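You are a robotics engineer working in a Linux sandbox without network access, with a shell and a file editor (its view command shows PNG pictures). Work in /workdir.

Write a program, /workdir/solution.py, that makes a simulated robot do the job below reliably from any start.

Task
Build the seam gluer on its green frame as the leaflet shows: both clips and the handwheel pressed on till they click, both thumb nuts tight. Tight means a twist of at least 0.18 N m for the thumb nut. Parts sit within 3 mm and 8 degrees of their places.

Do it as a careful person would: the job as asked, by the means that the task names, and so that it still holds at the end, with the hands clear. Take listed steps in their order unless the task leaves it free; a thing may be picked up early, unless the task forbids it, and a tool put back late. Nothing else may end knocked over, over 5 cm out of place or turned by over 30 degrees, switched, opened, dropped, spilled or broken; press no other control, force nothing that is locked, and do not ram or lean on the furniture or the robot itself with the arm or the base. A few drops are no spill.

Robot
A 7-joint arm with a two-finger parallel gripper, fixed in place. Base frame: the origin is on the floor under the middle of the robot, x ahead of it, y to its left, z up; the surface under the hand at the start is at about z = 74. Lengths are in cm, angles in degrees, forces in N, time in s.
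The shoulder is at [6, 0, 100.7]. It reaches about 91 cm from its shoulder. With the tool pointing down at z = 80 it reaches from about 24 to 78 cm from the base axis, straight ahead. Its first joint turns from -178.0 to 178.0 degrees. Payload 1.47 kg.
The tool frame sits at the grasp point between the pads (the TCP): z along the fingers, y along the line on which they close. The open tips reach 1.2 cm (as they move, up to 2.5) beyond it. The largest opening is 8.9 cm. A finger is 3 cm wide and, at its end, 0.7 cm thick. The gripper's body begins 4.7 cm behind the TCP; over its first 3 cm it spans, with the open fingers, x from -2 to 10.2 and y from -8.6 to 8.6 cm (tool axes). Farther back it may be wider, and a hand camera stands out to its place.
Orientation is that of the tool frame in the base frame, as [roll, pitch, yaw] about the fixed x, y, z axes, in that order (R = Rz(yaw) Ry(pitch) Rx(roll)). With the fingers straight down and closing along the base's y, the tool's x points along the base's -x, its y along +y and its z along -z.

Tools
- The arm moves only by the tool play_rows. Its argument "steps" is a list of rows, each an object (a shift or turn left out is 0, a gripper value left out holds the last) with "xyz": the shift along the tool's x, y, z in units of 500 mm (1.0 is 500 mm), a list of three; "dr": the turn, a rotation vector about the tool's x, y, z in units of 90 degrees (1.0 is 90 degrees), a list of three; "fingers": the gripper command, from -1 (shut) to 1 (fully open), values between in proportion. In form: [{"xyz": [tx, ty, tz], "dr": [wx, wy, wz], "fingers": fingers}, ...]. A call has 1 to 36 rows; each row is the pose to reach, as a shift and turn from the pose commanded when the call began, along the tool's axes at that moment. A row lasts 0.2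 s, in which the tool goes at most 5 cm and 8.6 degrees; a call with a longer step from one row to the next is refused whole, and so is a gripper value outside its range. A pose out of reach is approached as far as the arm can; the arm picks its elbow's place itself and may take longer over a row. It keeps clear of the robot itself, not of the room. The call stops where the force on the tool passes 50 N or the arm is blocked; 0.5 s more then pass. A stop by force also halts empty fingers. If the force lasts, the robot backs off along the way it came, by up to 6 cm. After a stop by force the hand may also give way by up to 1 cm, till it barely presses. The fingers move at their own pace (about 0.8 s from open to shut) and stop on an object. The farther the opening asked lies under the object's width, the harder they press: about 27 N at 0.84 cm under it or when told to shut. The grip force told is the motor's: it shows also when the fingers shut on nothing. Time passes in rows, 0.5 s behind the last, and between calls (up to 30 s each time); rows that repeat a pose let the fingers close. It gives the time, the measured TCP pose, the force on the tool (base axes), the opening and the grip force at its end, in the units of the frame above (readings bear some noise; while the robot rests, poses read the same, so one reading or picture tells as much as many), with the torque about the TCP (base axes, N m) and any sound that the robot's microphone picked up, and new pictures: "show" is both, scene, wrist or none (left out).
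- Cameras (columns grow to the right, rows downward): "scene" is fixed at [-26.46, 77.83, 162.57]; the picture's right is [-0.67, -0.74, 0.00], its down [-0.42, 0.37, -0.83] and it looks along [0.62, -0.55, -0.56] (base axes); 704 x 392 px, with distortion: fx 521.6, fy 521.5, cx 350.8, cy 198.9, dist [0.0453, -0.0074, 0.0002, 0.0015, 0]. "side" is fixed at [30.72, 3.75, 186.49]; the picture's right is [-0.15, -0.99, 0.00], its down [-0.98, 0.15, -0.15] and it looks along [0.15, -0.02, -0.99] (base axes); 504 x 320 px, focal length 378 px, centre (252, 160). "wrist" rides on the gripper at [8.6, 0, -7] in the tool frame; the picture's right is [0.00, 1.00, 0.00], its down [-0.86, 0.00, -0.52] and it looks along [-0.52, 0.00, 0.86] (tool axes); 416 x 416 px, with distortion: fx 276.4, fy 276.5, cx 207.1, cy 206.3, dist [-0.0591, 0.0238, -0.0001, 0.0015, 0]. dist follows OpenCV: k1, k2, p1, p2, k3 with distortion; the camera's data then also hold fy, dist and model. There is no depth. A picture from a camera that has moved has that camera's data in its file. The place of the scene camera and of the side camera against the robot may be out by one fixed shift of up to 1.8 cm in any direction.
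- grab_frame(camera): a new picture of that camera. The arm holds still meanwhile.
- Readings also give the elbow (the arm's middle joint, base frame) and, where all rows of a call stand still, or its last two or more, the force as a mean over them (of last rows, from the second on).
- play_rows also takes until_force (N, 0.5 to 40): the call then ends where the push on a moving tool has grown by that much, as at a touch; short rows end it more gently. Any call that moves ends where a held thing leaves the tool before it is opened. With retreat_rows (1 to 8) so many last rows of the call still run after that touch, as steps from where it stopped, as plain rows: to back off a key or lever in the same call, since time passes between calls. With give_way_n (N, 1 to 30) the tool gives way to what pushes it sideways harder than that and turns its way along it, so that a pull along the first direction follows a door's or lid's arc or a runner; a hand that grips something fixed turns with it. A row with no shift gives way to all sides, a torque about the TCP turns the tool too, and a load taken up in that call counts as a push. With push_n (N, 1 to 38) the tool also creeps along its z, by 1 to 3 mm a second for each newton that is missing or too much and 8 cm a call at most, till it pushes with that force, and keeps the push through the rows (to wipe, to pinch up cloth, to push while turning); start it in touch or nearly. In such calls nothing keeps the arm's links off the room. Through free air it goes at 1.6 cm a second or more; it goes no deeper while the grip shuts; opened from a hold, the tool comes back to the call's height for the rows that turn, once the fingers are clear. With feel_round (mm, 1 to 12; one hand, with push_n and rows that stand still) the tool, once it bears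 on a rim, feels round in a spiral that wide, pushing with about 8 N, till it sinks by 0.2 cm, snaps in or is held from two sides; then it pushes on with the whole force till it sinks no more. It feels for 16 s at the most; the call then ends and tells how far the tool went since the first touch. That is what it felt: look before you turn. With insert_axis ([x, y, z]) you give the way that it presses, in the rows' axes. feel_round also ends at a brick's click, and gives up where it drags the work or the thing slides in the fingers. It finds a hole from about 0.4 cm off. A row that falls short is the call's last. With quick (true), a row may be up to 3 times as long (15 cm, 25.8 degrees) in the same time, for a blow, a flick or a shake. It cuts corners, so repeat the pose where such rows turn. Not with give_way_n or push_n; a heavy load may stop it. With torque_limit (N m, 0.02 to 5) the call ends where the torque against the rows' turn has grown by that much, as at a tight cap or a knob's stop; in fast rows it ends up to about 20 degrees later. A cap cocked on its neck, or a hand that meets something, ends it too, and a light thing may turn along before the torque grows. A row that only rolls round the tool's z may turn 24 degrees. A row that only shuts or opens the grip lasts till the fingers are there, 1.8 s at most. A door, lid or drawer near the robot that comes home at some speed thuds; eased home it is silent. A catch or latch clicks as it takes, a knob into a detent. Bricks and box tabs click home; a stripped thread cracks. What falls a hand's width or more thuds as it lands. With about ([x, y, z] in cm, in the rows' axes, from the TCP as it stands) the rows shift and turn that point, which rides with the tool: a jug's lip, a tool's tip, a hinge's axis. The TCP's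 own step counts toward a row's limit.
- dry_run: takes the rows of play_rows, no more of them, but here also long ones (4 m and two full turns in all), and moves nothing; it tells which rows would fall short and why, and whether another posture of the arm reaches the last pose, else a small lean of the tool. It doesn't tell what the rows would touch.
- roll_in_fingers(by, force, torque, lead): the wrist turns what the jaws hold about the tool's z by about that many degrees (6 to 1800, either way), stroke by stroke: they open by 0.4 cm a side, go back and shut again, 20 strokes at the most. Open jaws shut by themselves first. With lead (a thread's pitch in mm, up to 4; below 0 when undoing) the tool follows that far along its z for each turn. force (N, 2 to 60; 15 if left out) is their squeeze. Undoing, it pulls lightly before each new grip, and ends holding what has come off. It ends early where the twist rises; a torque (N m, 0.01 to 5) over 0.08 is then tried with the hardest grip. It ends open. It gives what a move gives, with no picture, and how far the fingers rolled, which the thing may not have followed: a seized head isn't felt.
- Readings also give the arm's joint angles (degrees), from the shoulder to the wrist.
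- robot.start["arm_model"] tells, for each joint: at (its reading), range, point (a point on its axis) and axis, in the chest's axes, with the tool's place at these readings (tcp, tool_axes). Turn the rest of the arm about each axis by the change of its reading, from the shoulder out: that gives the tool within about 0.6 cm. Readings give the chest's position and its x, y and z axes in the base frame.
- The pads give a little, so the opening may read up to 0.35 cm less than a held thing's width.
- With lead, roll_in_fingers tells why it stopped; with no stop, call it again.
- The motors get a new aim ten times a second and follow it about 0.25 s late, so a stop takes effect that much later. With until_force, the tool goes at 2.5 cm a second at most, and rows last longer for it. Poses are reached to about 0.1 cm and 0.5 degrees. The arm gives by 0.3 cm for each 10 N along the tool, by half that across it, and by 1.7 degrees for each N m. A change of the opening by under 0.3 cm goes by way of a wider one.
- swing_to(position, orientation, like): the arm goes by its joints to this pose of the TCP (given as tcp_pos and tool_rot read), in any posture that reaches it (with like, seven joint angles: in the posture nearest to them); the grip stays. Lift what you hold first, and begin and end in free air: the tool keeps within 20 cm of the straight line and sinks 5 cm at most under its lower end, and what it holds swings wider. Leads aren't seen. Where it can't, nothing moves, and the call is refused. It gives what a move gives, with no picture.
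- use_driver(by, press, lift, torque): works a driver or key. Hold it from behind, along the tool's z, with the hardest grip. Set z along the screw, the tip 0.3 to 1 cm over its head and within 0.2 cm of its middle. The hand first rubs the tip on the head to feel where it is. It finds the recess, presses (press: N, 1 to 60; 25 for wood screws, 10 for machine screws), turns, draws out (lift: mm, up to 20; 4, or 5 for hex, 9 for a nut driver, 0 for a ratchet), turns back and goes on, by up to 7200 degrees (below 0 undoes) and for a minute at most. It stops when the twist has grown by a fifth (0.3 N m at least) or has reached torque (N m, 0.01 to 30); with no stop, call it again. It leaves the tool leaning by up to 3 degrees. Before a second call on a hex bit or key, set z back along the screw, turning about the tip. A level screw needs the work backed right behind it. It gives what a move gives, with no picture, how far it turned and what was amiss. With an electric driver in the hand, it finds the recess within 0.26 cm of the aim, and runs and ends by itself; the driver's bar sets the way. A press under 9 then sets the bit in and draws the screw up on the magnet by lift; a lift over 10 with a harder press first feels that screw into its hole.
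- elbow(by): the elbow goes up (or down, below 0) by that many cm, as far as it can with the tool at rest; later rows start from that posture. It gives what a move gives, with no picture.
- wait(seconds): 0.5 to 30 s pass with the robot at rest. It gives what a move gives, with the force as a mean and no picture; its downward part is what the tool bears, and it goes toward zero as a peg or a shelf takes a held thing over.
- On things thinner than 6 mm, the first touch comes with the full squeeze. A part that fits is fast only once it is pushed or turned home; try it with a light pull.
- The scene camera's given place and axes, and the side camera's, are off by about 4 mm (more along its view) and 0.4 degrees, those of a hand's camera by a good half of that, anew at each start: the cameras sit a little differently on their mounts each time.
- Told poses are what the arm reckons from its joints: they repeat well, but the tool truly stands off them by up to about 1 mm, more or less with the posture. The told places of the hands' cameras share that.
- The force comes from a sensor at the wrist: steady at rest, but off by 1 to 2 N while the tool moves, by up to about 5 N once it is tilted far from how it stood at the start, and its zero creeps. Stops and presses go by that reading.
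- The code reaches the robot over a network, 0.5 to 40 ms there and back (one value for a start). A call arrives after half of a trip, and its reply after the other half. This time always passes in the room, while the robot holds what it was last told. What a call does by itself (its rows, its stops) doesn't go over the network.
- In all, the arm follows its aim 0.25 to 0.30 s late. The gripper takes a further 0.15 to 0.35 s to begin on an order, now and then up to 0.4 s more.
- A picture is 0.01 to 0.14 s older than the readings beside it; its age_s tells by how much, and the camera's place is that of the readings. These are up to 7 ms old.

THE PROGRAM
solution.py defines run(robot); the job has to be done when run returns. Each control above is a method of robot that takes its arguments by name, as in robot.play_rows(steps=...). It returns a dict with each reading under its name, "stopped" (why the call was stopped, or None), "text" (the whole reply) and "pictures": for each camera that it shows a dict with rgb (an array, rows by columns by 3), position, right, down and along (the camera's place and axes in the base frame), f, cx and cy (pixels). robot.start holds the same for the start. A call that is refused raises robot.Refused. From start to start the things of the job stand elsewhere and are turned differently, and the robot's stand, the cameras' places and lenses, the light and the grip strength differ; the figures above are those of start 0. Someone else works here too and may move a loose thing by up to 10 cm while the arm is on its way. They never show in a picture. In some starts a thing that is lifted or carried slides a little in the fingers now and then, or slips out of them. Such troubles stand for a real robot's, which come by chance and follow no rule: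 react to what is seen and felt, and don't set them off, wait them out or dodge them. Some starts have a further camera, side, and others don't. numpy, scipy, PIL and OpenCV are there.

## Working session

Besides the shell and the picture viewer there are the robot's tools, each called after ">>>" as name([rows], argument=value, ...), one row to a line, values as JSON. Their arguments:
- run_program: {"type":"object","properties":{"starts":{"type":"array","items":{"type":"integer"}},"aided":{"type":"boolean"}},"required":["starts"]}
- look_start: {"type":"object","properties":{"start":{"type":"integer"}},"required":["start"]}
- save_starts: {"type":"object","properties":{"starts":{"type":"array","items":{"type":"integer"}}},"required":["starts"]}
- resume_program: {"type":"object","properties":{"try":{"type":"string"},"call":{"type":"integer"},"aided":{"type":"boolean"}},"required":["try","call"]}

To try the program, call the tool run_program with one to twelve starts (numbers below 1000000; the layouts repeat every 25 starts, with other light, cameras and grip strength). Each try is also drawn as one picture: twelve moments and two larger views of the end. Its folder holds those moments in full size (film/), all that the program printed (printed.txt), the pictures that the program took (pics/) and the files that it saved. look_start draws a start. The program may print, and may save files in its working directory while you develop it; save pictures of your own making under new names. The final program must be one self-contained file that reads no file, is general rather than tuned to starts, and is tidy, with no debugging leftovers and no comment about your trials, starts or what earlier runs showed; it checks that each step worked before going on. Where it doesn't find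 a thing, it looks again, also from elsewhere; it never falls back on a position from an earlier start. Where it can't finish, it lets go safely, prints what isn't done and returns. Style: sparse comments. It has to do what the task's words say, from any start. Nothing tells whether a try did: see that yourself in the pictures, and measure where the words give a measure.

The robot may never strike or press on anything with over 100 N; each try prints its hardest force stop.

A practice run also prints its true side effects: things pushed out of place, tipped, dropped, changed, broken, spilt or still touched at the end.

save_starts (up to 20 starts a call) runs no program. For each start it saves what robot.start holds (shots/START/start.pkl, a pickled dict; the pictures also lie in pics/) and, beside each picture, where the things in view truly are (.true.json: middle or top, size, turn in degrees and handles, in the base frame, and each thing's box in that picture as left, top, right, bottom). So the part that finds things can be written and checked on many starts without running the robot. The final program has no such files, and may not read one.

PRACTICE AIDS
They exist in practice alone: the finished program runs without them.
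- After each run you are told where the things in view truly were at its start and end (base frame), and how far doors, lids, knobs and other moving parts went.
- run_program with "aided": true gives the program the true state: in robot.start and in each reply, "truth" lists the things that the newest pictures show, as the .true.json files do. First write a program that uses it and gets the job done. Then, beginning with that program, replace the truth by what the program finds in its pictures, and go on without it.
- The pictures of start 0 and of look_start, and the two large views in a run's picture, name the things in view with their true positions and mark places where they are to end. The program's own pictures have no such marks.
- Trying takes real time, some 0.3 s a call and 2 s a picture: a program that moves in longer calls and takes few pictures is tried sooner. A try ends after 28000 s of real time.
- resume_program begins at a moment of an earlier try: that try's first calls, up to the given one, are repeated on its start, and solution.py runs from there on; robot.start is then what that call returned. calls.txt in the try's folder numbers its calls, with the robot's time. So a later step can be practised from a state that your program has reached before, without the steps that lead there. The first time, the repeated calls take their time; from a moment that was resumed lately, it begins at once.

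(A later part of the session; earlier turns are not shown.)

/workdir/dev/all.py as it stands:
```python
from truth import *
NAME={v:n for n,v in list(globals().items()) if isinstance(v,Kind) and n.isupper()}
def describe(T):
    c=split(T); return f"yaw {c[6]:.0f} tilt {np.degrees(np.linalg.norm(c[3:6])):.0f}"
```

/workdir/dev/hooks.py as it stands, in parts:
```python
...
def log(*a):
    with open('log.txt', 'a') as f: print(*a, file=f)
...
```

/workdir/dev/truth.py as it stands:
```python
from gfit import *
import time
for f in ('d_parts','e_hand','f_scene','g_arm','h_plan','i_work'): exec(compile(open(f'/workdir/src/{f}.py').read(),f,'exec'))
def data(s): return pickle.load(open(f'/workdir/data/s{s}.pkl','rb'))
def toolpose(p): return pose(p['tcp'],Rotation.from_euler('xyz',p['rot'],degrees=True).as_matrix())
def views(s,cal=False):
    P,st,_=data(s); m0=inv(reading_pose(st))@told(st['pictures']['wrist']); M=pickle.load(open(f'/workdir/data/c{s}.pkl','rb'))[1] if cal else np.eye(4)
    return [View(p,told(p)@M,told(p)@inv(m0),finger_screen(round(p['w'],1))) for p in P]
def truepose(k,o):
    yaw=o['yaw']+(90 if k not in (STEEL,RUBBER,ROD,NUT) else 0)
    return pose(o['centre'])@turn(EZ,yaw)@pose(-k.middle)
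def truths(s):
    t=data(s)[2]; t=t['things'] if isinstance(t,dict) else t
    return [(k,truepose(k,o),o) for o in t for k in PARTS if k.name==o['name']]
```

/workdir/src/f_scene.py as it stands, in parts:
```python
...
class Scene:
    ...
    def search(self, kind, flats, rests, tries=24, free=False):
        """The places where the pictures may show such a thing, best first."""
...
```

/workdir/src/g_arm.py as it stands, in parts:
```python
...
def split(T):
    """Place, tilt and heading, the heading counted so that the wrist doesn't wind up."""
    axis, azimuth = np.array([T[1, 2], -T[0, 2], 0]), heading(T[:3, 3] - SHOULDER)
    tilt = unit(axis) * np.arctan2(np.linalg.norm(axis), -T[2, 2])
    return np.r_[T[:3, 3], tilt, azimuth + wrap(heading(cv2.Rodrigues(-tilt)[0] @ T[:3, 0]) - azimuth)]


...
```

```bash
cd /workdir; cat src/c_fit.py; cat dev/hooks.py dev/build.py dev/sm.sh dev/rv.py dev/v1.py
```

```text
# ---------------------------------------------------------------- pictures and edge matching

class View:
    """A picture with the poses of its camera and of the hand, and the fingers that hide part of it."""

    def __init__(self, picture, camera, hand=None, fingers=None):
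        self.rgb = picture["rgb"].astype(np.float32)
        self.h, self.w = self.rgb.shape[:2]
        self.f = np.array([picture["f"], picture.get("fy", picture["f"])], float)
        self.c = np.array([picture["cx"], picture["cy"]], float)
        self.dist = np.array(picture.get("dist", np.zeros(5)), float)
        self.camera, self.hand = camera, hand
        self.screens = [(fingers, hand)] if fingers else []
        r, g, b = self.rgb.transpose(2, 0, 1)
        luma = cv2.GaussianBlur(0.3 * r + 0.55 * g + 0.15 * b, (0, 0), 0.6)
        chroma = cv2.GaussianBlur(np.dstack([r - g, (r + g) / 2 - b]), (0, 0), 0.9)
        self.tones = np.dstack([luma, 0.6 * chroma])
        self.open = np.ones((self.h, self.w), np.uint8)
        for shape, T in self.screens:
            for prism in shape.prisms:
                corners = self.project(apply(T, list(itertools.product(*zip(prism.low, prism.high)))))
                cv2.fillConvexPoly(self.open, cv2.convexHull(corners.astype(np.int32)), 0)
        log = np.log(cv2.GaussianBlur(self.rgb, (0, 0), 0.8) + 6)
        tint = np.dstack([log.mean(2), log[..., 0] - log[..., 1], log[..., 1] - log[..., 2]])
        dull = (self.open > 0) & (np.abs(tint[..., 1:]).max(2) < 0.25)
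        self.tint = tint - np.median(tint[dull if dull.any() else self.open > 0], 0)
        shade = ndimage.median_filter((self.tint[..., 0] * dull)[4::8, 4::8], 13)
        self.tint[..., 0] -= cv2.resize(np.clip(shade, -0.4, 0.25), (self.w, self.h))

    def project(self, P):
        Q = apply(inv(self.camera), P)
        x, y = (Q[..., k] / np.maximum(Q[..., 2], 0.5) for k in (0, 1))
        r2 = np.minimum(x * x + y * y, 1.5)
        k1, k2, p1, p2, k3 = self.dist
        s = 1 + r2 * (k1 + r2 * (k2 + r2 * k3))
        return np.stack([x * s + 2 * p1 * x * y + p2 * (r2 + 2 * x * x),
                         y * s + 2 * p2 * x * y + p1 * (r2 + 2 * y * y)], -1) * self.f + self.c

    def rays(self, uv):
        K = np.array([[self.f[0], 0, self.c[0]], [0, self.f[1], self.c[1]], [0, 0, 1]])
        xy = cv2.undistortPoints(np.asarray(uv, float).reshape(-1, 1, 2), K, self.dist)[:, 0]
        return np.c_[xy, np.ones(len(xy))] @ self.camera[:3, :3].T

    def on_level(self, uv, z):
        d, eye = self.rays(uv), self.camera[:3, 3]
        return eye + d * ((z - eye[2]) / np.minimum(d[:, 2], -1e-3))[:, None]

    def shows(self, P, others=(), margin=4):
        uv = self.project(P)
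        ok = np.all((uv > margin) & (uv < np.array([self.w, self.h]) - 1 - margin), 1)
        for shape, T in (*self.screens, *others):
            if ok.any():
                ok[ok] = ~shape.hides(apply(inv(T), P[ok]), apply(inv(T), self.camera[:3, 3]))
        return ok

    def edges(self, shape, T, others=()):
        """The shape's edge points in sight: their numbers, pixels, and normals in the picture."""
        k, outline = shape.seen_from(apply(inv(T), self.camera[:3, 3]))
        ok = self.shows(apply(T, shape.outside[k]), others)
        k, outline = k[ok], outline[ok]
        uv = self.project(apply(T, shape.P[k]))
        along = unit(self.project(apply(T, shape.P[k] + 0.01 * shape.tangent[k])) - uv)
        return k, uv, np.c_[-along[:, 1], along[:, 0]], outline

    def slopes(self, uv, normal, reach):
        """How steeply the picture changes along each normal, in half pixels up to reach either way."""
        s = np.arange(-reach - 1, reach + 1.1, 0.5)
        along = np.c_[normal[:, 1], -normal[:, 0]]
        profile = 0
        for t in (-1.2, 0, 1.2):
            at = ((uv + t * along)[:, None] + s[:, None] * normal[:, None]).astype(np.float32)
            profile = profile + cv2.remap(self.tones, at, None, cv2.INTER_CUBIC, borderMode=cv2.BORDER_REPLICATE) / 3
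        return s[1:-1], np.linalg.norm(profile[:, 2:] - profile[:, :-2], axis=2)

    def match(self, uv, normal, reach):
        """The offset to the likeliest edge on each normal, and its weight (0 to 1).

        With a long reach, the shift that suits all points best is sought first.
        """
        near = min(reach, 2.5)
        s, g = self.slopes(uv, normal, reach + (near if reach > near else 0))
        clear, centre = g ** 2 / (g ** 2 + 6.0 ** 2), np.zeros((len(uv), 1))
        if reach > near:
            shifts = np.mgrid[-reach:reach + 1, -reach:reach + 1].reshape(2, -1)
            shifts = shifts[:, np.hypot(*shifts) <= reach]
            votes = np.take_along_axis(g ** 2 / (g ** 2 + 10.0 ** 2), np.round(2 * (normal @ shifts - s[0])).astype(int), 1)
            centre = normal @ shifts[:, [np.argmax(votes.mean(0) * (1 - 0.1 * np.hypot(*shifts) / reach))]]
        peak = (g[:, 1:-1] >= g[:, :-2]) & (g[:, 1:-1] > g[:, 2:])
        weight = clear[:, 1:-1] * peak * np.maximum(1 - ((s[1:-1] - centre) / (near + 0.7)) ** 2, 0) ** 2
        i, j = np.arange(len(uv)), np.argmax(weight, 1)
        a, b, c = g[i, j], g[i, j + 1], g[i, j + 2]
        return s[j + 1] + 0.5 * np.clip(0.5 * (a - c) / np.minimum(a - 2 * b + c, -1e-6), -0.5, 0.5), weight[i, j]

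    def pull(self, P, normal, origin):
        """How far each point moves along its normal in the picture as a body shifts and turns about origin."""
        uv = self.project(P)
        g = np.stack([np.sum((self.project(P + 0.01 * e) - uv) * normal, 1) / 0.01 for e in np.eye(3)], 1)
        return np.c_[g, np.cross(P - origin, g)]

    def residuals(self, shape, T, reach, others=()):
        k, uv, normal, outline = self.edges(shape, T, others)
        if len(k) < 6:
            return np.zeros((0, 3)), np.zeros((0, 2)), np.zeros(0), np.zeros(0), np.zeros(0, bool)
        return (apply(T, shape.P[k]), normal, *self.match(uv, normal, reach), outline)


def leeway(across, up, tilt, spin):
    """The motions that a fit may use, each at its usual size."""
    return np.diag([across, across, up, *np.radians([tilt, tilt, spin])])


def fit(shape, start, views, slack, others=(), reaches=(5, 3, 2, 1.5)):
    """Pulls the shape's edges onto those in the pictures. Gives the pose and the share of edges found."""
    T, d, found, seen = start, np.zeros(slack.shape[1]), 0.0, 0.0
    for reach in reaches:
        H, b, found, seen = np.eye(len(d)), -d, 0.0, 0.0
        for view in views:
            P, normal, offset, weight, outline = view.residuals(shape, T, reach, others)
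            J = view.pull(P, normal, T[:3, 3]) @ slack
            H, b = H + J.T @ (J * weight[:, None]), b + J.T @ (offset * weight)
            found, seen = found + weight @ (1 + outline), seen + np.sum(1 + outline)
        d = d + np.linalg.solve(H, b)
        T = nudge(start, slack @ d)
    return T, found / (seen + 10)


def best_fit(results):
    return max(results, key=lambda result: result[1])


def polish(shape, T, views, slack, others=()):
    """A fit from several poses close by, since neighbouring edges are easily taken for one another."""
    steps = [np.zeros(6)] + [s * d / np.linalg.norm(d[:3]) for d in slack.T if np.linalg.norm(d[:3]) > 0.1 for s in (0.2, -0.2)]
    return best_fit(fit(shape, nudge(T, d), views, slack, others, (2.5, 2, 1.5, 1.5)) for d in steps)


def calibrate(shape, start, views, fingers):
    """Fits a fixed thing and the camera's seat on the hand together. Gives the pose and the seat's correction."""
    size = np.concatenate([np.diag(leeway(2, 1.5, 0.01, 5)), np.diag(leeway(0.25, 0.25, 0.35, 0.35))]
                          + [np.diag(leeway(0.05, 0.05, 0.06, 0.06))] * len(views))
    d = np.zeros((2 + len(views), 6))
    for reach in np.repeat((10, 7, 5, 4, 3, 2.5, 2, 1.5), 3):
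        T, H, b = nudge(start, d[0]), np.diag(size ** -2), -d.ravel() * size ** -2
        for i, view in [*enumerate(views), (None, views[0])]:
            view, own = copy.copy(view), [1] if i is None else [1, 2 + i]
            view.camera = view.camera @ nudge(np.eye(4), d[own].sum(0))
            view.screens = [] if i is None else view.screens
            P, normal, offset, weight, _ = view.residuals(*((fingers, view.hand) if i is None else (shape, T)), reach)
            J = np.zeros((len(P),) + d.shape)
            J[:, 0] = 0 if i is None else view.pull(P, normal, T[:3, 3])
            J[:, own] = -(view.pull(P, normal, view.camera[:3, 3]) @ np.kron(np.eye(2), view.camera[:3, :3]))[:, None]
            J = J.reshape(len(P), d.size)
            H, b = H + J.T @ (J * weight[:, None]), b + J.T @ (offset * weight)
        d += np.linalg.solve(H, b).reshape(d.shape)
    return nudge(start, d[0]), nudge(np.eye(4), d[1])


def likeness(tint, colour):
    """How well tints (brightness, red over green, green over blue, all against the table's) suit a colour."""
    misses = [(t - np.clip(t, low, high)) * sharpness
              for t, low, high, sharpness in zip(cv2.split(tint), colour[0::2], colour[1::2], (6.7, 14.3, 11.1))]
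    return np.exp(-0.5 * sum(miss * miss for miss in misses))


def colour_fit(kind, T, views, others=()):
    """How well the thing's own colour ends at its outline in the pictures (0 to 1)."""
    marks = [0.0]
    for view in views:
        k, uv, normal, outline = view.edges(kind.shape, T, others)
        outline &= kind.painted(kind.shape.P[k])
        if outline.any():
            at = np.float32([uv[outline] + s * normal[outline] for s in (2, -2)])
            a, b = likeness(cv2.remap(view.tint, at, None, cv2.INTER_LINEAR), kind.colour)
            marks += list(np.maximum(a, b) if kind.grey else abs(a - b))
    return min(1.0, 1.8 * np.mean(marks))


class Flat:
    """A square of one picture, laid out on level planes, in which outlines are searched for."""
    CELL, WAYS = 0.25, 12

    def __init__(self, view, centre, radius):
        self.view = view
        steps = np.arange(-int(radius / self.CELL), int(radius / self.CELL) + 1) * self.CELL
        self.xy = np.stack(np.meshgrid(centre[0] + steps, centre[1] + steps, indexing="ij"), -1)
        blur = 0.3 * self.CELL * view.f[0] / np.linalg.norm(view.camera[:3, 3] - centre)
        self.tint = cv2.GaussianBlur(view.tint, (0, 0), blur)

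    @functools.lru_cache(4)
    def tints(self, z):
        """The picture laid out at this height, and where it shows anything."""
        uv = self.view.project(np.dstack([self.xy, np.full(self.xy.shape[:2], z)])[::2, ::2]).astype(np.float32)
        uv = cv2.warpAffine(uv, np.float32([[2, 0, 0], [0, 2, 0]]), self.xy.shape[1::-1])
        tint = cv2.remap(self.tint, uv, None, cv2.INTER_LINEAR, borderMode=cv2.BORDER_REPLICATE)
        return tint, cv2.erode(cv2.remap(self.view.open, uv, None, cv2.INTER_NEAREST), np.ones((3, 3), np.uint8))

    @functools.lru_cache(20)
    def edges(self, z):
        """For each direction, how clear an edge runs that way at this height."""
        tint, seen = self.tints(z)
        gy, gx = (cv2.Sobel(tint, -1, *d, scale=0.25) for d in ((1, 0), (0, 1)))
        xx, xy, yy = (cv2.transform(a, np.ones((1, 3))) for a in (gx * gx, gx * gy, gy * gy))
        c, s = np.float32([yy - xx, -2 * xy]) * (seen / (xx + yy + 0.1 ** 2))
        ways = np.float32(2 * np.pi * np.arange(self.WAYS) / self.WAYS)
        return [cv2.GaussianBlur(np.maximum(c * np.cos(a) + s * np.sin(a), 0) ** 2, (3, 3), 0.7) for a in ways]

    def gather(self, maps, P, window):
        total, (i0, i1, j0, j1) = 0, window
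        for plane, (i, j) in zip(maps, np.round(P[:, :2] / self.CELL).astype(int)):
            total = total + plane[i0 + i:i1 + i, j0 + j:j1 + j]
        return total / len(P)

    def spots(self, kind, rest, count):
        """The likeliest poses of a thing that lies like rest, turned about the vertical."""
        P, tangent, skin, halo = kind.plan(rest)
        radius = np.linalg.norm(P[:, :2], axis=1).max()
        pad = int(max(radius, np.linalg.norm(halo[:, :2], axis=1).max()) / self.CELL) + 2
        tint, seen = self.tints(np.median(skin[:, 2]))
        like = likeness(tint, kind.colour) * seen
        hopeful = cv2.blur(like, (pad, pad))[pad:-pad, pad:-pad] > 0.08
        if not hopeful.any():
            return []
        (i0, j0), (i1, j1) = np.argwhere(hopeful).min(0) + pad, np.argwhere(hopeful).max(0) + pad + 1
        planes = [self.edges(round(z * 2.5) / 2.5) for z in P[:, 2]]
        span = kind.span(rest)
        yaws = np.linspace(0, span, int(np.radians(span) * radius / 0.45) + 1, endpoint=False)
        best, which = np.zeros((i1 - i0, j1 - j0), np.float32), np.zeros((i1 - i0, j1 - j0))
        for yaw in yaws:
            ways = np.round((np.degrees(np.arctan2(tangent[:, 1], tangent[:, 0])) + yaw) / 180 * self.WAYS).astype(int)
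            Z = turn(EZ, yaw)
            score = self.gather([p[w % self.WAYS] for p, w in zip(planes, ways)], apply(Z, P), (i0, i1, j0, j1))
            inner, outer = (self.gather([like] * len(Q), apply(Z, Q), (i0, i1, j0, j1)) for Q in (skin, halo))
            score *= inner if kind.grey else np.maximum(inner - outer, 0)
            which[score > best] = yaw
            best = np.maximum(best, score)
        peaks = np.argwhere((best == ndimage.maximum_filter(best, 7)) & (best > 0.04))
        peaks = sorted(peaks, key=lambda p: -best[p[0], p[1]])[:count]
        return [(best[i, j], shift(*self.xy[i0 + i, j0 + j]) @ turn(EZ, which[i, j]) @ rest) for i, j in peaks]


# ================= development hooks
import pickle, traceback, os, time, re
np.set_printoptions(precision=2, suppress=True, linewidth=200)
NAME = {v: n for n, v in list(globals().items()) if isinstance(v, Kind) and n.isupper()}
STATE = dict(calls=0, looks=[], job=None, t0=time.time(), rt=0)
def log(*a):
    with open('log.txt', 'a') as f: print(*a, file=f)
def rel(T):
    j = STATE['job']
    F = j.scene.frame.T if j.scene.frame else np.eye(4)
    U = inv(F) @ T
    return f"{U[:3, 3]} r{np.degrees(rotvec(U)).round(1)}"
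def hand(T):
    j = STATE['job']; F = j.scene.frame.T if j.scene.frame else np.eye(4); c = split(T)
    return f"{(inv(F) @ T)[:3, 3]} yaw {c[6]:.1f} tilt {np.degrees(c[3:5]).round(1)}"
def err(kind, T):
    tr = STATE.get('truth')
    if not tr: return ''
    tr = tr['things'] if isinstance(tr, dict) else tr
    c = [np.array(o['centre']) - apply(T, kind.middle) for o in tr if o['name'] == kind.name]
    return f"T-E {min(c, key=np.linalg.norm)}" if c and min(map(np.linalg.norm, c)) < 4 else ''
class Spy:
    def __init__(self, r): self.r = r
    def __getattr__(self, n):
        f = getattr(self.r, n)
        if n in ('start', 'Refused'): return f
        def g(**k):
            t = time.time(); x = f(**k); STATE['rt'] += time.time() - t
            if n == 'grab_frame': STATE['truth'] = x.get('truth')
            return x
        return g
def wrap_(cls, name, after=None, before=None):
    f = getattr(cls, name)
    def g(self, *a, **k):
        if before: before(self, *a, **k)
        r = f(self, *a, **k)
        if after: after(self, r, *a, **k)
        return r
    setattr(cls, name, g)
def _call(self, r, name, **k):
    STATE['calls'] += 1; R = self.reply
    opts = {a: b for a, b in k.items() if a != 'steps'}
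    extra = ' | '.join(l for l in R['text'].split('\n') if not re.match(r'\s*(time_s|tcp_pos|tool_rot|contact_force|ft_torque|gripper_width|grip_force|joint angles|joints allow|mean force|elbow|chest)', l))
    log(f"   #{STATE['calls']} t{R['time_s']:.0f} {name[:4]} {len(k.get('steps', ()))} {opts or ''} -> {hand(self.pose)} F{np.array(R['contact_force']).round(1)} w{R['gripper_width']:.2f} q{np.round(R['joint angles']).astype(int)[[2,4,5,6]]} {extra[:500].replace('the force on the tool changed by as much as was asked; the commanded pose now lies on the row', '').replace('s line, as far along as the tool got', '')}")
wrap_(Arm, 'call', _call)
def _look(self, v):
    STATE['calls'] += 1; v.number = STATE['calls']
    STATE['looks'].append((v.number, v.camera, v.hand, self.width)); log(f"   #{v.number} look")
    pickle.dump(STATE['looks'], open('looks.pkl', 'wb'))
wrap_(Arm, 'look', _look)
def things(j): return [(NAME[t.kind], t.T, t.loose, t.score, t.regrips) for t in j.scene.things]
def _mount(self, kind, seat, *a, **k):
    log(f"== MOUNT {NAME[kind]} {seat} after call {STATE['calls']} real {time.time() - STATE['t0']:.0f} robot {STATE['rt']:.0f}")
    pickle.dump(dict(things=things(self), borders=[(s.prisms[0].lo, s.prisms[0].hi, s.prisms[0].rings[0], T) for s, T in self.scene.borders],
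                     table=self.scene.table, mount=self.arm.mount, correction=self.arm.correction), open(f"state{STATE['calls']}.pkl", 'wb'))
def _after(self, r, kind, *a):
    if self.arm.robot.start.get('truth') is None: return
    if kind in LATCHING: self.arm.look()
    tr = STATE.get('truth') or []; tr = tr['things'] if isinstance(tr, dict) else tr; out = []
    for k, seats, *_ in STEPS:
        for o in tr:
            if o['name'] == k.name:
                d = min((apply(inv(self.scene.frame.T), o['centre']) - k.middle - s for s in seats), key=np.linalg.norm)
                if 0.22 < np.linalg.norm(d) < 5: out.append(f"{NAME[k]} {d}")
    if out: log('  OFF', *out)
wrap_(Job, 'mount', _after, _mount)
wrap_(Job, 'survey', lambda self, r: log('SURVEY frame', self.scene.frame.T[:3, 3], 'corr', self.arm.correction[:3, 3], [(round(heading(T[:3, 0])), s.low[:2], round(float(s.high[1]), 1)) for s, T in self.scene.borders], '\n' + '\n'.join(f"     {NAME[t.kind]} {t.middle} {t.score:.2f}" for t in self.scene.things)))
wrap_(Job, 'plan', lambda self, p, thing, place: log(f"  plan {NAME[thing.kind]} at {thing.middle} NONE") if p is None else log(f"  plan {NAME[thing.kind]} at {thing.middle} cost {p.cost:.1f} pick {hand(p.at)} w{p.width:.2f} G{p.grip[:3, 3]} put {hand(p.goal @ p.grip)} drop {p.drop:.1f}", 'direct' if p.place is place else 'STAGE'))
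wrap_(Scene, 'confirm', lambda self, t, thing, views: log('  confirm', 'LOST' if t is None else f"{t.score:.2f} moved {t.middle - thing.middle} {angle(t.T, thing.T):.1f} {err(t.kind, t.T)}"))
def _held(self, view): STATE['g'] = self.grip
def _held2(self, r, view):
    k = self.held.kind; a, b, slid, firm = self.debug; m = lambda g: apply(inv(g), k.middle); T = view.hand @ inv(self.grip)
    log(f"  held {a:.2f} slid {m(self.grip) - m(STATE['g'])} {angle(self.grip, STATE['g']):.1f} | firm {m(inv(firm) @ view.hand) - m(STATE['g'])} | loose {b:.2f} {m(inv(slid) @ view.hand) - m(STATE['g'])} {angle(slid, firm):.1f} {err(k, T)}")
wrap_(Job, 'see_held', _held2, _held)
wrap_(Job, 'line_up', lambda self, r, plan: log(f"  aim -> tool {hand(r[0])} drop {r[1]:.1f}"))
def _as0(self, *a): self.debug = None
wrap_(Scene, 'astray', lambda self, r, thing, views: log("  inspect", 'hidden' if self.debug is None else f"{'ASTRAY' if r is not None else 'ok'} {self.debug[0]:.2f} free {self.debug[1]:.2f} {(self.debug[2] - thing.T)[:3, 3]} {angle(thing.kind.nearest_twin(self.debug[2], thing.T), thing.T):.1f}", err(thing.kind, thing.T)), _as0)
wrap_(Scene, 'find_stray', lambda self, r, kind, flats, fallen: log('  stray', *[f'{rel(t.T)} {t.score:.2f} {err(kind, t.T)};' for t in r[:2]]))
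wrap_(Job, 'drag', before=lambda self, thing: log('  DRAG', NAME[thing.kind]))
wrap_(Job, 'look_for', before=lambda self, kind, *a, **k: log('  LOOK FOR', NAME[kind]))
_Mishap = Mishap.__init__
def _mi(self, *a): log('  MISHAP', *a); _Mishap(self, *a)
Mishap.__init__ = _mi
_init = Job.__init__
def _ji(self, robot): _init(self, robot); STATE['job'] = self
Job.__init__ = _ji
_run = run
def run(robot):
    if RESUME:
        S = pickle.loads(RESUME[1]); STATE['calls'] = RESUME[0] - 1
        def survey(self):
            self.arm.mount, self.arm.correction, self.scene.table = S['mount'], S['correction'], S['table']
            self.scene.borders = [(Shape([Prism(1, a, b, ring)], 99), T) for a, b, ring, T in S['borders']]
            for n, T, loose, score, regrips in S['things']:
                t = Thing(globals()[n], T, score); t.loose, t.regrips = loose, regrips; self.scene.things.append(t)
            self.scene.frame = self.scene.things[0]
        Job.survey = survey
        robot.start.setdefault('pictures', {})
        if 'wrist' not in robot.start['pictures']: robot.start['pictures']['wrist'] = robot.grab_frame(camera='wrist')['pictures']['wrist']; STATE['calls'] += 1
        done = {}
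        for n, T, loose, *_ in S['things']: done[n] = done.get(n, 0) + (not loose)
        m = Job.mount
        def mount(self, kind, *a, **k):
            if done.get(NAME[kind], 0) > 0: done[NAME[kind]] -= 1; return
            return m(self, kind, *a, **k)
        Job.mount = mount
    if STOP:
        m2 = Job.mount
        def mount2(self, kind, *a, **k):
            if NAME[kind] == STOP: _mount(self, kind, *a); raise SystemExit
            return m2(self, kind, *a, **k)
        Job.mount = mount2
    t0 = time.time()
    try: _run(Spy(robot))
    except SystemExit: pass
    except Exception: log(traceback.format_exc()); print(traceback.format_exc()[-600:])
    log(f"END real {time.time() - t0:.0f}s robot {STATE['rt']:.0f} cpu {time.process_time():.0f}")
import sys,glob,pickle
# build.py final | dev [stop=KIND] [resume=run:call] [extra=file]
src=''.join(open(f).read() for f in sorted(glob.glob('/workdir/src/*.py')))
o=dict(a.split('=') for a in sys.argv[2:])
if sys.argv[1]=='dev':
    R=None
    if 'resume' in o:
        r,c=o['resume'].split(':'); R=(int(c),open(glob.glob(f'/workdir/runs/{r}*/state{c}.pkl')[0],'rb').read())
    src+=f"\nRESUME = {R!r}\nSTOP = {o.get('stop')!r}\n"+(open(o['extra']).read() if 'extra' in o else '')+open('/workdir/dev/hooks.py').read()
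open('/workdir/solution.py','w').write(src); compile(src,'s','exec')
#!/bin/bash
# sm.sh rundir-prefix [from] : short log
for d in /workdir/runs/$1*; do echo "##### $d"
sed -n "/${2:-MOUNT}/,\$p" $d/log.txt | grep -v "^  File\|^    [a-zA-Z~^]\|^ *[~^]" | sed 's/  */ /g; s/\[ /[/g; s/ \]/]/g' | python -c "
import sys,re
prev=None
for l in sys.stdin:
    l=l.rstrip()
    if re.match(r' #\d+ look',l): continue
    if l.startswith(' plan'): prev=l; continue
    if l.startswith(' #'):
        if not re.search('heard|stopped|roll|push_n|reach',l): continue
        l=re.sub(r\"'insert_axis': \[.*?\]| q\[.*?\]| tilt \[.*?\]\",'',l)
    if prev and not l.startswith(' confirm'): print(re.sub(r' G\[.*? put \[.*?\]',' put',prev)[:170]); prev=None
    print(l[:${3:-210}])
"; done
from all import *
import glob,json
def rundir(r): return glob.glob(f'/workdir/runs/{r}*')[0]
def looks(r):
    d=rundir(r); L=pickle.load(open(d+'/looks.pkl','rb')); fs=sorted(glob.glob(d+'/pics/*_wrist.json'),key=lambda f:int(f.split('/')[-1].split('_')[0]))[-len(L):]; out={}
    for (n,cam,hand,w),f in zip(L,fs):
        p=json.load(open(f)); p['rgb']=cv2.imread(f[:-5]+'.png')[:,:,::-1]; out[n]=(p,cam,hand,w)
    return out
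def view(L,n): p,cam,hand,w=L[n]; return View(p,cam,hand,finger_screen(round(w,1)))
def state(r,c=None):
    fs=sorted(glob.glob(rundir(r)+'/state*.pkl'),key=lambda f:int(f.split('state')[-1][:-4])); f=fs[-1] if c is None else [f for f in fs if int(f.split('state')[-1][:-4])<=c][-1]
    D=pickle.load(open(f,'rb')); S=Scene(D['table']); S.borders=[(Shape([Prism(1,a,b,ring)],99),T) for a,b,ring,T in D['borders']]
    for n,T,loose,score,rg in D['things']:
        t=Thing(globals()[n],T,score); t.loose=loose; S.things.append(t)
    S.frame=S.things[0]; return S
def rp(S,p,r=(0,0,0)): return S.frame.T@nudge(pose(p),np.r_[0,0,0,np.radians(r)])
from rv import *
import sys
ims=[]; C={}
for a in sys.argv[1:]:
    if '_' in a: L=C.setdefault(a,looks(a)); continue
    ims.append(L[int(a)][0]['rgb'][:,:,::-1])
mont(ims,3,'../out/m.png')
```

```bash
cd /workdir; bash dev/sm.sh 022_start1 "MOUNT CLIP" 200 | head -120; cat dev/p3.py dev/v8.py
```

```text
##### /workdir/runs/022_start1
== MOUNT CLIP (0, -7.42, 11.83) after call 267 real 834 robot 661
 confirm 0.81 moved [-0.02 -0.12 -0.16] 0.5
 plan CLIP at [71.16 -25.32 74.52] cost 0.1 pick [14.32 -23.38 2.44] yaw -20.9 tilt [-0. 0.] w4.80 put yaw -90.2 tilt [-0. -0.] drop 0.0 direct
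 held 0.74 slid [-0.08 0.06 0.] 0.3 | firm [-0.15 0.12 0.] | loose 0.75 [-0.18 0.11 0.03] 1.3
 aim -> tool [0.06 -7.55 14.45] yaw -89.9 tilt [-0.1 0.2] drop 0.0
 held 0.32 slid [0.42 -0.06 -0.24] 32.5 | firm [0.28 -0.05 -0.] | loose 0.50 [0.42 -0.06 -0.24] 32.5
 held 0.50 slid [0.45 0.13 -0.47] 5.4 | firm [-0. 0. -0.] | loose 0.65 [0.45 0.13 -0.47] 5.4
 held 0.70 slid [-0. 0. -0.] 0.1 | firm [-0. 0.01 -0.] | loose 0.71 [-0.06 0.02 -0.09] 9.5
 aim -> tool [0.14 -6.09 13.03] yaw -89.7 tilt [-38. 0.8] drop 0.0
 held 0.61 slid [-0.02 -0.03 -0.01] 0.0 | firm [-0.03 -0.07 -0.03] | loose 0.70 [0.21 -0.01 -0.33] 1.1
 aim -> tool [0.1 -6.11 13.03] yaw -89.7 tilt [-38. 0.8] drop 0.0
 MISHAP the orange clip doesn't go in
 #309 t626 play 6 {'until_force': 4} -> [-21.75 -22.6 2.55] yaw -0.1 F[-0.6 -0.6 2.1] w4.81 stopped in row 6: '
 confirm LOST
 plan CLIP at [35.81 -24.52 75.17] cost 0.4 pick [-19.93 -22.72 2.89] yaw -0.7 tilt [0.8 32.] w4.80 put yaw -90.2 tilt [-6. 0.] drop 0.0 direct
 MISHAP the orange clip isn't where it was
 LOOK FOR CLIP
 stray [-21.45 -22.68 1.52] r[125.7 126. -0.9] 0.77 ;
 stray [-21.47 -22.68 0.16] r[1.5 2.3 89.8] 0.69 ;
 confirm 0.79 moved [-0.05 -0.09 -0.16] 2.5
 plan CLIP at [35.34 -24.58 74.52] cost 0.1 pick [-21.5 -22.76 2.44] yaw -0.3 tilt [-0. -0.] w4.80 put yaw -90.2 tilt [-0. -0.] drop 0.0 direct
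 held 0.73 slid [-0.02 0.09 0.] 0.3 | firm [-0.03 0.19 0.] | loose 0.75 [-0.11 0.17 0.09] 1.3
 aim -> tool [0.04 -7.45 14.38] yaw -89.9 tilt [-0.1 0.1] drop 0.0
 #339 t678 play 6 {'until_force': 7} -> [0.04 -7.5 15.18] yaw -89.8 F[0.2 -0.3 0.5] w4.81 stopped in row 6: '
 held 0.35 slid [0.48 -0.03 0.] 0.0 | firm [0.48 -0.03 0.] | loose 0.47 [0.37 -0.01 -0.18] 18.9
 held 0.31 slid [0.38 0.09 -0.52] 37.5 | firm [0. -0.01 -0.] | loose 0.64 [0.38 0.09 -0.52] 37.5
 held 0.62 slid [-0. 0. -0.] 0.1 | firm [-0.01 0.01 -0.01] | loose 0.71 [-0.01 0.02 -0.2] 11.8
 aim -> tool [0.11 -5.95 13.08] yaw -90.0 tilt [-37.6 0.4] drop 0.0
 held 0.49 slid [0.33 -0. -0.51] 2.5 | firm [-0.02 -0.11 -0.02] | loose 0.70 [0.33 -0. -0.51] 2.4
 held 0.70 slid [-0. 0. -0.] 0.1 | firm [-0. 0.01 -0.] | loose 0.73 [0.05 0.01 -0.02] 2.3
 aim -> tool [0.09 -6.01 12.41] yaw -89.3 tilt [-39.9 0.] drop 0.0
 #366 t715 play 5 {'until_force': 25} -> [0.17 -6. 11.62] yaw -89.8 F[-7.3 0. 21.8] w4.77 heard: snap
 OFF PAN [-0.02 0.19 0.18] LOW [0.05 0.17 0.18] ROD [-0. 0.22 0.18] TALL [0.21 0.21 0.15] TALL [0.16 0.17 0.15] RUBBER [0.18 0.09 0.18] BLOCK [0.16 0.07 0.17] BLOCK [0.21 0.21 0.17]
== MOUNT CLIP (0, 7.42, 11.83) after call 370 real 1093 robot 910
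 LOOK FOR CLIP
 stray [-1.9 -38.15 1.4] r[179.3 15.3 0.] 0.66 T-E [0.11 0.14 0.18];
 stray [-1.93 -38.03 1.79] r[-177.9 -15. 0.7] 0.57 T-E [0.15 -0. -0.21];
 confirm 0.79 moved [-0.05 -0.22 -0.39] 1.5 T-E [0.21 0.22 0.18]
 plan CLIP at [54.79 -40.12 74.52] cost 12.1 pick [-2. -38.23 2.65] yaw 9.4 tilt [-0. 0.] w1.80 put yaw 0.0 tilt [0. -0.] drop 0.0 STAGE
 held 0.75 slid [-0.09 0.18 -0.] 0.2 | firm [-0.09 0.18 -0.] | loose 0.76 [-0.08 0.19 -0.02] 0.5 T-E [0.29 0.1 0.27]
 aim -> tool [-21.6 -22.49 2.85] yaw 0.2 tilt [-0.2 -0.] drop 0.0
 confirm 0.87 moved [0.18 0.05 0.] 0.4 T-E [0.11 0.08 0.18]
 plan CLIP at [35.29 -24.38 74.52] cost 12.1 pick [-21.56 -22.56 2.65] yaw -0.4 tilt [-0. -0.] w1.80 put yaw 0.0 tilt [0. -0.] drop 0.0 STAGE
 held 0.76 slid [-0.13 0.18 0.] 0.3 | firm [-0.13 0.18 0.] | loose 0.78 [-0.18 0.18 0.06] 0.3 T-E [0.2 0.15 0.16]
 aim -> tool [-21.6 -22.49 2.75] yaw 0.3 tilt [-0.1 -0.1] drop 0.0
 #423 t902 play 21 {'until_force': 7} -> [-21.56 -22.47 2.74] yaw 0.1 F[0.5 -0.6 0.5] w1.81 stopped in row 21: '
 confirm 0.88 moved [0.03 0.04 0.] 0.4 T-E [0.16 0.09 0.18]
 plan CLIP at [35.14 -24.39 74.52] cost 12.1 pick [-21.7 -22.57 2.65] yaw -0.4 tilt [-0. -0.] w1.80 put yaw 0.0 tilt [0. -0.] drop 0.0 STAGE
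 held 0.74 slid [-0.01 0.04 0.] 0.1 | firm [-0.02 0.08 0.] | loose 0.75 [-0.07 0.08 0.06] 0.2 T-E [0.16 0.1 0.24]
 aim -> tool [-21.71 -22.53 2.74] yaw 0.2 tilt [-0.1 0.] drop 0.0
 #437 t976 play 21 {'until_force': 7} -> [-21.74 -22.53 2.74] yaw 0.1 F[0.2 -0.4 0.3] w1.81 stopped in row 21: '
 confirm 0.87 moved [0.04 0.05 0.] 0.3 T-E [0.15 0.08 0.18]
 plan CLIP at [35.15 -24.38 74.52] cost 12.1 pick [-21.69 -22.56 2.65] yaw -0.3 tilt [-0. -0.] w1.80 put yaw 0.0 tilt [0. -0.] drop 0.0 STAGE
 #445 t1041 play 6 {'until_force': 5} -> [-21.69 -22.61 2.69] yaw -0.4 F[0. -0.5 0.5] w3.29 stopped in row 6: '
 held 0.51 slid [-0.14 0.14 0.3] 0.2 | firm [0.09 0.12 0.] | loose 0.74 [-0.14 0.14 0.3] 0.1 T-E [0.2 0.1 0.31]
 aim -> tool [-21.57 -22.5 3.04] yaw 0.2 tilt [0. -0.2] drop 0.0
 confirm 0.87 moved [0.06 0.04 0.] 0.5 T-E [0.13 0.09 0.18]
 plan CLIP at [35.17 -24.39 74.52] cost 12.1 pick [-21.68 -22.57 2.65] yaw -0.5 tilt [-0. -0.] w1.80 put yaw 0.0 tilt [0. -0.] drop 0.0 STAGE
 #459 t1113 play 6 {'until_force': 5} -> [-21.67 -22.6 2.7] yaw -0.4 F[0.4 -0.2 0.2] w3.29 stopped in row 6: '
 held 0.73 slid [-0.02 0.09 0.] 0.1 | firm [-0.04 0.17 0.] | loose 0.76 [-0.14 0.17 0.12] 0.7 T-E [0.11 0.06 0.18]
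 aim -> tool [-21.73 -22.58 2.74] yaw 0.2 tilt [-0.1 0.] drop 0.0
 #465 t1124 play 21 {'until_force': 7} -> [-21.71 -22.55 2.74] yaw 0.0 F[0.5 -0.5 0.1] w1.81 stopped in row 21: '
 confirm 0.86 moved [0.05 -0.01 0.] 0.4 T-E [0.14 0.03 0.18]
 plan CLIP at [35.16 -24.43 74.52] cost 12.1 pick [-21.68 -22.62 2.65] yaw -0.4 tilt [-0. -0.] w1.80 put yaw 0.0 tilt [0. -0.] drop 0.0 STAGE
 #473 t1189 play 6 {'until_force': 5} -> [-21.69 -22.68 2.7] yaw -0.4 F[0.2 -0.4 0.2] w3.29 stopped in row 6: '
 held 0.73 slid [-0.04 0.09 0.] 0.1 | firm [-0.08 0.18 0.] | loose 0.76 [-0.16 0.18 0.08] 0.6 T-E [0.18 -0.04 0.28]
 aim -> tool [-21.68 -22.59 2.75] yaw 0.2 tilt [0. -0.1] drop 0.0
 confirm 0.86 moved [0.05 -0.08 0.] 0.4 T-E [0.14 0.11 0.18]
 plan CLIP at [35.16 -24.51 74.52] cost 12.1 pick [-21.68 -22.69 2.65] yaw -0.4 tilt [-0. -0.] w1.80 put yaw 0.0 tilt [0. -0.] drop 0.0 STAGE
 held 0.75 slid [-0.04 0.05 0.] 0.1 | firm [-0.07 0.11 0.] | loose 0.77 [-0.15 0.11 0.09] 0.5 T-E [0.17 0.06 0.26]
 aim -> tool [-21.73 -22.55 2.75] yaw 0.1 tilt [-0. -0.1] drop 0.0
 #494 t1275 play 21 {'until_force': 7} -> [-21.73 -22.52 2.76] yaw 0.1 F[-0.1 -0.5 0.5] w1.81 stops so far: 1, the hardest at 50 N | stopped in row 21: the force on the tool passed its limit at 50 N (
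 confirm 0.86 moved [0.06 0.05 0.] 0.3 T-E [0.13 0.07 0.18]
 plan CLIP at [35.17 -24.37 74.52] cost 12.1 pick [-21.67 -22.56 2.65] yaw -0.3 tilt [-0. -0.] w1.80 put yaw 0.0 tilt [0. -0.] drop 0.0 STAGE
 #502 t1336 play 6 {'until_force': 5} -> [-21.62 -22.55 2.69] yaw -0.4 F[0.7 -0.7 1.4] w3.29 stops so far: 1, the hardest at 50 N | stopped in row 6: '
 held 0.73 slid [-0.05 0.05 0.] 0.2 | firm [-0.1 0.11 0.] | loose 0.75 [-0.17 0.11 0.08] 0.4 T-E [0.13 0.05 0.21]
 aim -> tool [-21.62 -22.55 2.75] yaw 0.1 tilt [0. 0.] drop 0.0
 confirm 0.87 moved [0.01 -0.07 0.] 0.4 T-E [0.18 0.1 0.18]
 plan CLIP at [35.12 -24.5 74.52] cost 12.1 pick [-21.72 -22.69 2.65] yaw -0.4 tilt [-0. -0.] w1.80 put yaw 0.0 tilt [0. -0.] drop 0.0 STAGE
 held 0.74 slid [-0.01 0.09 0.] 0.2 | firm [-0.03 0.17 0.] | loose 0.77 [-0.08 0.17 0.07] 0.5 T-E [0.22 0.02 0.26]
 aim -> tool [-21.64 -22.58 2.75] yaw 0.1 tilt [0. -0.1] drop 0.0
 confirm 0.86 moved [0.07 0.03 0.] 0.3 T-E [0.12 -0. 0.18]
 plan CLIP at [35.18 -24.4 74.52] cost 12.1 pick [-21.67 -22.58 2.65] yaw -0.3 tilt [-0. -0.] w1.80 put yaw 0.0 tilt [0. -0.] drop 0.0 STAGE
 held 0.60 slid [-0.19 0.16 0.26] 0.9 | firm [0.04 0.15 0.] | loose 0.76 [-0.19 0.16 0.26] 0.9 T-E [0.33 0.07 0.37]
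 aim -> tool [-21.55 -22.5 2.99] yaw 0.2 tilt [0.1 -0.8] drop 0.0
 confirm 0.86 moved [0.14 0. 0.] 0.6 T-E [0.15 0.02 0.18]
 plan CLIP at [35.25 -24.42 74.52] cost 12.1 pick [-21.59 -22.61 2.65] yaw -0.6 tilt [-0. -0.] w1.80 put yaw 0.0 tilt [0. -0.] drop 0.0 STAGE
 held 0.73 slid [-0.05 0.03 0.] 0.0 | firm [-0.09 0.07 0.] | loose 0.76 [-0.18 0.07 0.09] 0.8 T-E [0.1 0.1 0.26]
 aim -> tool [-21.65 -22.53 2.74] yaw 0.2 tilt [0. 0.] drop 0.0
 #552 t1574 play 21 {'until_force': 7} -> [-21.57 -22.46 2.73] yaw 0.0 F[-0.1 0. 0.9] w1.81 stops so far: 1, the hardest at 50 N | stopped in row 21: '
 confirm 0.87 moved [0.08 0.02 0.] 0.4 T-E [0.11 0.1 0.18]
 plan CLIP at [35.19 -24.4 74.52] cost 12.1 pick [-21.65 -22.59 2.65] yaw -0.4 tilt [-0. -0.] w1.80 put yaw 0.0 tilt [0. -0.] drop 0.0 STAGE
 #560 t1640 play 6 {'until_force': 5} -> [-21.64 -22.6 2.71] yaw -0.3 F[0.2 -0.5 0.1] w3.29 stops so far: 1, the hardest at 50 N | stopped in row 6: '
 #563 t1644 play 7 -> [-21.48 -22.81 12.47] yaw -0.5 F[-0.7 -2. 2.6] w0.00 stops so far: 1, the hardest at 50 N | stopped in row 3: the held thing left the tool; the commanded pose is now the measured
 MISHAP a move fell short (stopped in row 3: the held thing left the tool; the commanded pose is now the measured one)
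 MISHAP the orange clip couldn't be seated
END real 2487s robot 1654 cpu 744
from v8 import *
seed=int(sys.argv[1]); rng=np.random.default_rng(seed)
for s in map(int,sys.argv[2:]):
    S,V=scene(s); Tf=S.frame.T
    for t in S.things:
        if t.loose:
            if seed and t.kind not in (STEEL,RUBBER,ROD,WHEEL,PLATE,FEED,PAN): t.T=pose(t.middle)@turn(EZ,rng.uniform(0,360))@pose(-t.middle)@t.T
            g=S.grounded(t.kind,t.T,height=0.45 if t.kind.round!=1 or t.kind is WHEEL else 0.1); t.T=S.above_table(t.kind,t.T if g is None else g)
    J=Job.__new__(Job); J.scene=S; J.held=None; out=[]; t00=time.time()
    for kind,seats,mouth,drop in STEPS:
        for seat in seats:
            place=Place(kind,Tf@shift(*seat),mouth+1-seat[2],drop,True)
            if not S.loose(kind): out.append(NAME[kind]+' LACK'); continue
            thing=min(S.loose(kind),key=lambda t:gap(t.T,place.T)); txt=NAME[kind][:3]; odd=False
            for _ in range(5):
                p=J.plan(thing,place)
                if not p:
                    d=choose_drag(Room(S,thing),thing); odd=True
                    if not d: txt+=f' DEAD@{thing.middle.round(0)}'; break
                    txt+=f' drag@{thing.middle[:2].round(0)}{d[1][:2].round(0)}/{describe(d[0]).split()[-1]}'; thing.T=pose(d[1])@thing.T; continue
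                tilt=int(describe(p.at).split()[-1]); odd|=tilt>24 or p.place is not place or kind is WHEEL
                txt+=f' {p.cost:.0f}/{tilt}'+('' if p.place is place else '>')+(f'/{describe(p.goal@p.grip).split()[-1]}' if kind is WHEEL else ''); thing.T=p.goal; thing.regrips+=1
                if p.place is place: break
            thing.T=place.T; thing.loose=False
            if odd: out.append(txt)
    print(s,Tf[:2,3].round(0),f'{time.time()-t00:.0f}s',', '.join(out),flush=True)
from all import *
def scene(s):
    V=views(s,True); Tf=pickle.load(open(f'../data/c{s}.pkl','rb'))[0]; F=[Flat(v,v.on_level([[207,170]],74)[0],42) for v in V[:8]]
    S=Scene(Tf[2,3]); S.frame=Thing(FRAME,Tf); S.things=[S.frame]; S.find_borders(F)
    S.things+=[Thing(globals()[n],T) for n,T in pickle.load(open(f'../data/t{s}.pkl','rb'))]; S.add_holders(V); return S,V
if __name__=='__main__':
    S,V=scene(0); print(S.frame.T[:3,3],[(round(heading(T[:3,0])),s.low,s.high) for s,T in S.borders])
    t=max(S.loose(BLOCK),key=lambda t:t.middle[0]); print(t.middle,heading(t.T[:3,0]),heading(t.middle-SHOULDER),apply(inv(S.frame.T),t.middle))
    S.things=[x for x in S.things if x.kind is not LOW]; room=Room(S,t); c=collections.Counter()
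    for (U,e,w),(g,width,cost) in itertools.product(takes(BLOCK,t.T,0),grips(BLOCK,0)):
        at=U@g
        if strain(at)<np.inf: c[describe(at),round(room.clearance(at,width),1)]+=1
    print(c)
    ims=[draw(v,[(BLOCK.shape,t.T)],2) for v in V[:8] if v.shows(t.middle[None])[0]]; cv2.imwrite('../out/m.png',np.hstack(ims[:2]))
    for s in range(12):
        print(s,sorted([(round(float(np.linalg.norm((o['centre']-SHOULDER)[:2]))),k.name[:8]) for k,U,o in truths(s)])[-3:])
```

View /workdir/start0/pics/000_side.png

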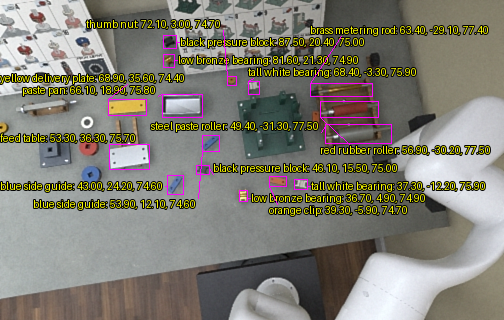

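```bash
cd /workdir; for r in runs/01[5-9]* runs/02*; do [ -f $r/log.txt ] || continue; grep -q SURVEY $r/log.txt || continue; echo $r $(grep SURVEY $r/log.txt | cut -c1-80); python - $r <<'E'
import sys,re,numpy as np
np.set_printoptions(precision=2,suppress=True)
L=open(sys.argv[1]+'/log.txt').read().split('\n'); f=lambda s:np.array(s.split(),float)
firm=[f(re.search(r'firm \[(.*?)\]',l)[1]) for l in L if l.startswith('  held') and 'firm' in l]
te=[f(re.search(r'T-E \[(.*?)\]',l)[1]) for l in L if l.startswith('  confirm') and 'T-E' in l]
ti=[f(re.search(r'T-E \[(.*?)\]',l)[1]) for l in L if l.startswith('  inspect') and 'T-E' in l]
m=lambda a:np.median(a,0) if len(a) else None
print('    firm',m(firm),'pick',m(te),'seat',m(ti))
E
done; cat dev/all.py; sed -n 1,14p runs/022_start1/log.txt | cut -c1-150
```

```text
runs/015_start1 SURVEY frame [56.93 -1.88 73.82] corr [-0.04 0.12 -0.06] [(-2, array([ 19. , -2
    firm None pick [0.13 0.1  0.15] seat None
runs/015_start3 SURVEY frame [57. -1.71 73.97] corr [-0.11 -0.16 0.52] [(2, array([ 19.25, -2
    firm [-0.03 -0.02  0.  ] pick [0.01 0.02 0.02] seat [0.02 0.01 0.03]
runs/017_start0 SURVEY frame [57. -6.69 73.97] corr [ 0.05 -0.11 -0.21] [(-5, array([15.25, 50
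    firm [ 0.   -0.02  0.  ] pick [-0.01  0.03  0.03] seat [0.   0.   0.03]
runs/017_start10 SURVEY frame [56.98 3.27 74.01] corr [0.15 0.06 0.24] [(-3, array([ 15.75, -20.
    firm [-0.03 -0.01  0.  ] pick [ 0.01  0.   -0.01] seat [ 0.02  0.02 -0.01]
runs/017_start4 SURVEY frame [57. 3.15 73.91] corr [ 0.26 0.04 -0.47] [(0, array([ 20.25, -2
    firm [-0.01 -0.02  0.  ] pick [-0.03  0.12  0.09] seat [0.02 0.13 0.09]
runs/017_start6 SURVEY frame [56.98 -6.73 73.93] corr [0.02 0.26 0.03] [(-6, array([14.5, 52.6])
    firm [-0.02  0.01  0.  ] pick [0.06 0.04 0.07] seat [0.04 0.04 0.07]
runs/022_start0 SURVEY frame [57. -6.68 73.95] corr [ 0.05 -0.11 -0.21] [(-6, array([14. , 52.
    firm [-0.02  0.    0.  ] pick [-0.01 -0.03  0.05] seat [-0.01 -0.02  0.05]
runs/022_start1 SURVEY frame [56.92 -1.89 73.82] corr [-0.05 0.12 -0.06] [(-6, array([15. , 46.
    firm [-0.03  0.08  0.  ] pick [0.13 0.1  0.18] seat [0.14 0.09 0.18]
runs/022_start2 SURVEY frame [57. -1.66 73.95] corr [-0.07 -0.04 -0.06] [(-6, array([15. , 46.
    firm [-0.05 -0.02  0.  ] pick [ 0.01 -0.01  0.05] seat [ 0.02 -0.03  0.05]
runs/022_start6 SURVEY frame [56.98 -6.73 73.94] corr [0.02 0.26 0.03] [(-6, array([14.75, 50.6
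    firm [-0.02  0.    0.  ] pick [0.03 0.04 0.1 ] seat [0.04 0.05 0.06]
from truth import *
NAME={v:n for n,v in list(globals().items()) if isinstance(v,Kind) and n.isupper()}
def describe(T):
    c=split(T); return f"yaw {c[6]:.0f} tilt {np.degrees(np.linalg.norm(c[3:6])):.0f}"
   #1 t4 swin 0 {'position': [50, 0, 108], 'orientation': [180, 0, 0], 'like': [0, 0, 0, 97, 0, 88, 0]} -> [ 50.05  -0.03 107.97] yaw -0.0 tilt [0.1 0
   #2 t7 play 10  -> [ 34.96 -34.39 102.  ] yaw -50.0 tilt [-0.1  0. ] F[ 0.2 -0.5  0.1] w8.87 q[-25  -3  71   2] 
   #3 look
   #4 t9 play 5  -> [ 46.06 -20.44 102.05] yaw -27.0 tilt [0.1 0. ] F[ 0.1 -0.2  0.3] w8.87 q[-14  -1  72   1] 
   #5 look
   #6 t11 play 5  -> [ 50.91  -1.6  101.98] yaw -2.0 tilt [-0.2 -0.2] F[ 0.7 -0.2  0.4] w8.87 q[-1  0 71  0] 
   #7 look
   #8 t12 play 5  -> [ 47.66  16.93 101.96] yaw 22.0 tilt [ 0.  -0.3] F[ 0.  -0.1  0.1] w8.87 q[11  1 71 -1] 
   #9 look
   #10 t15 play 5  -> [ 37.33  32.37 101.98] yaw 46.1 tilt [-0.1 -0.2] F[ 0.2  0.2 -0.1] w8.87 q[22  2 71 -2] 
   #11 look
   #12 t16 play 5  -> [42.99 47.24 98.59] yaw 52.3 tilt [ 24.2 -19. ] F[-0.1  0.2  0.6] w8.87 q[26 -7 24  4] 
   #13 look
   #14 t18 play 5  -> [54.53 35.25 98.45] yaw 36.1 tilt [ 18.1 -24.9] F[0.4 0.1 0. ] w8.87 q[18 -4 24  3] 
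```

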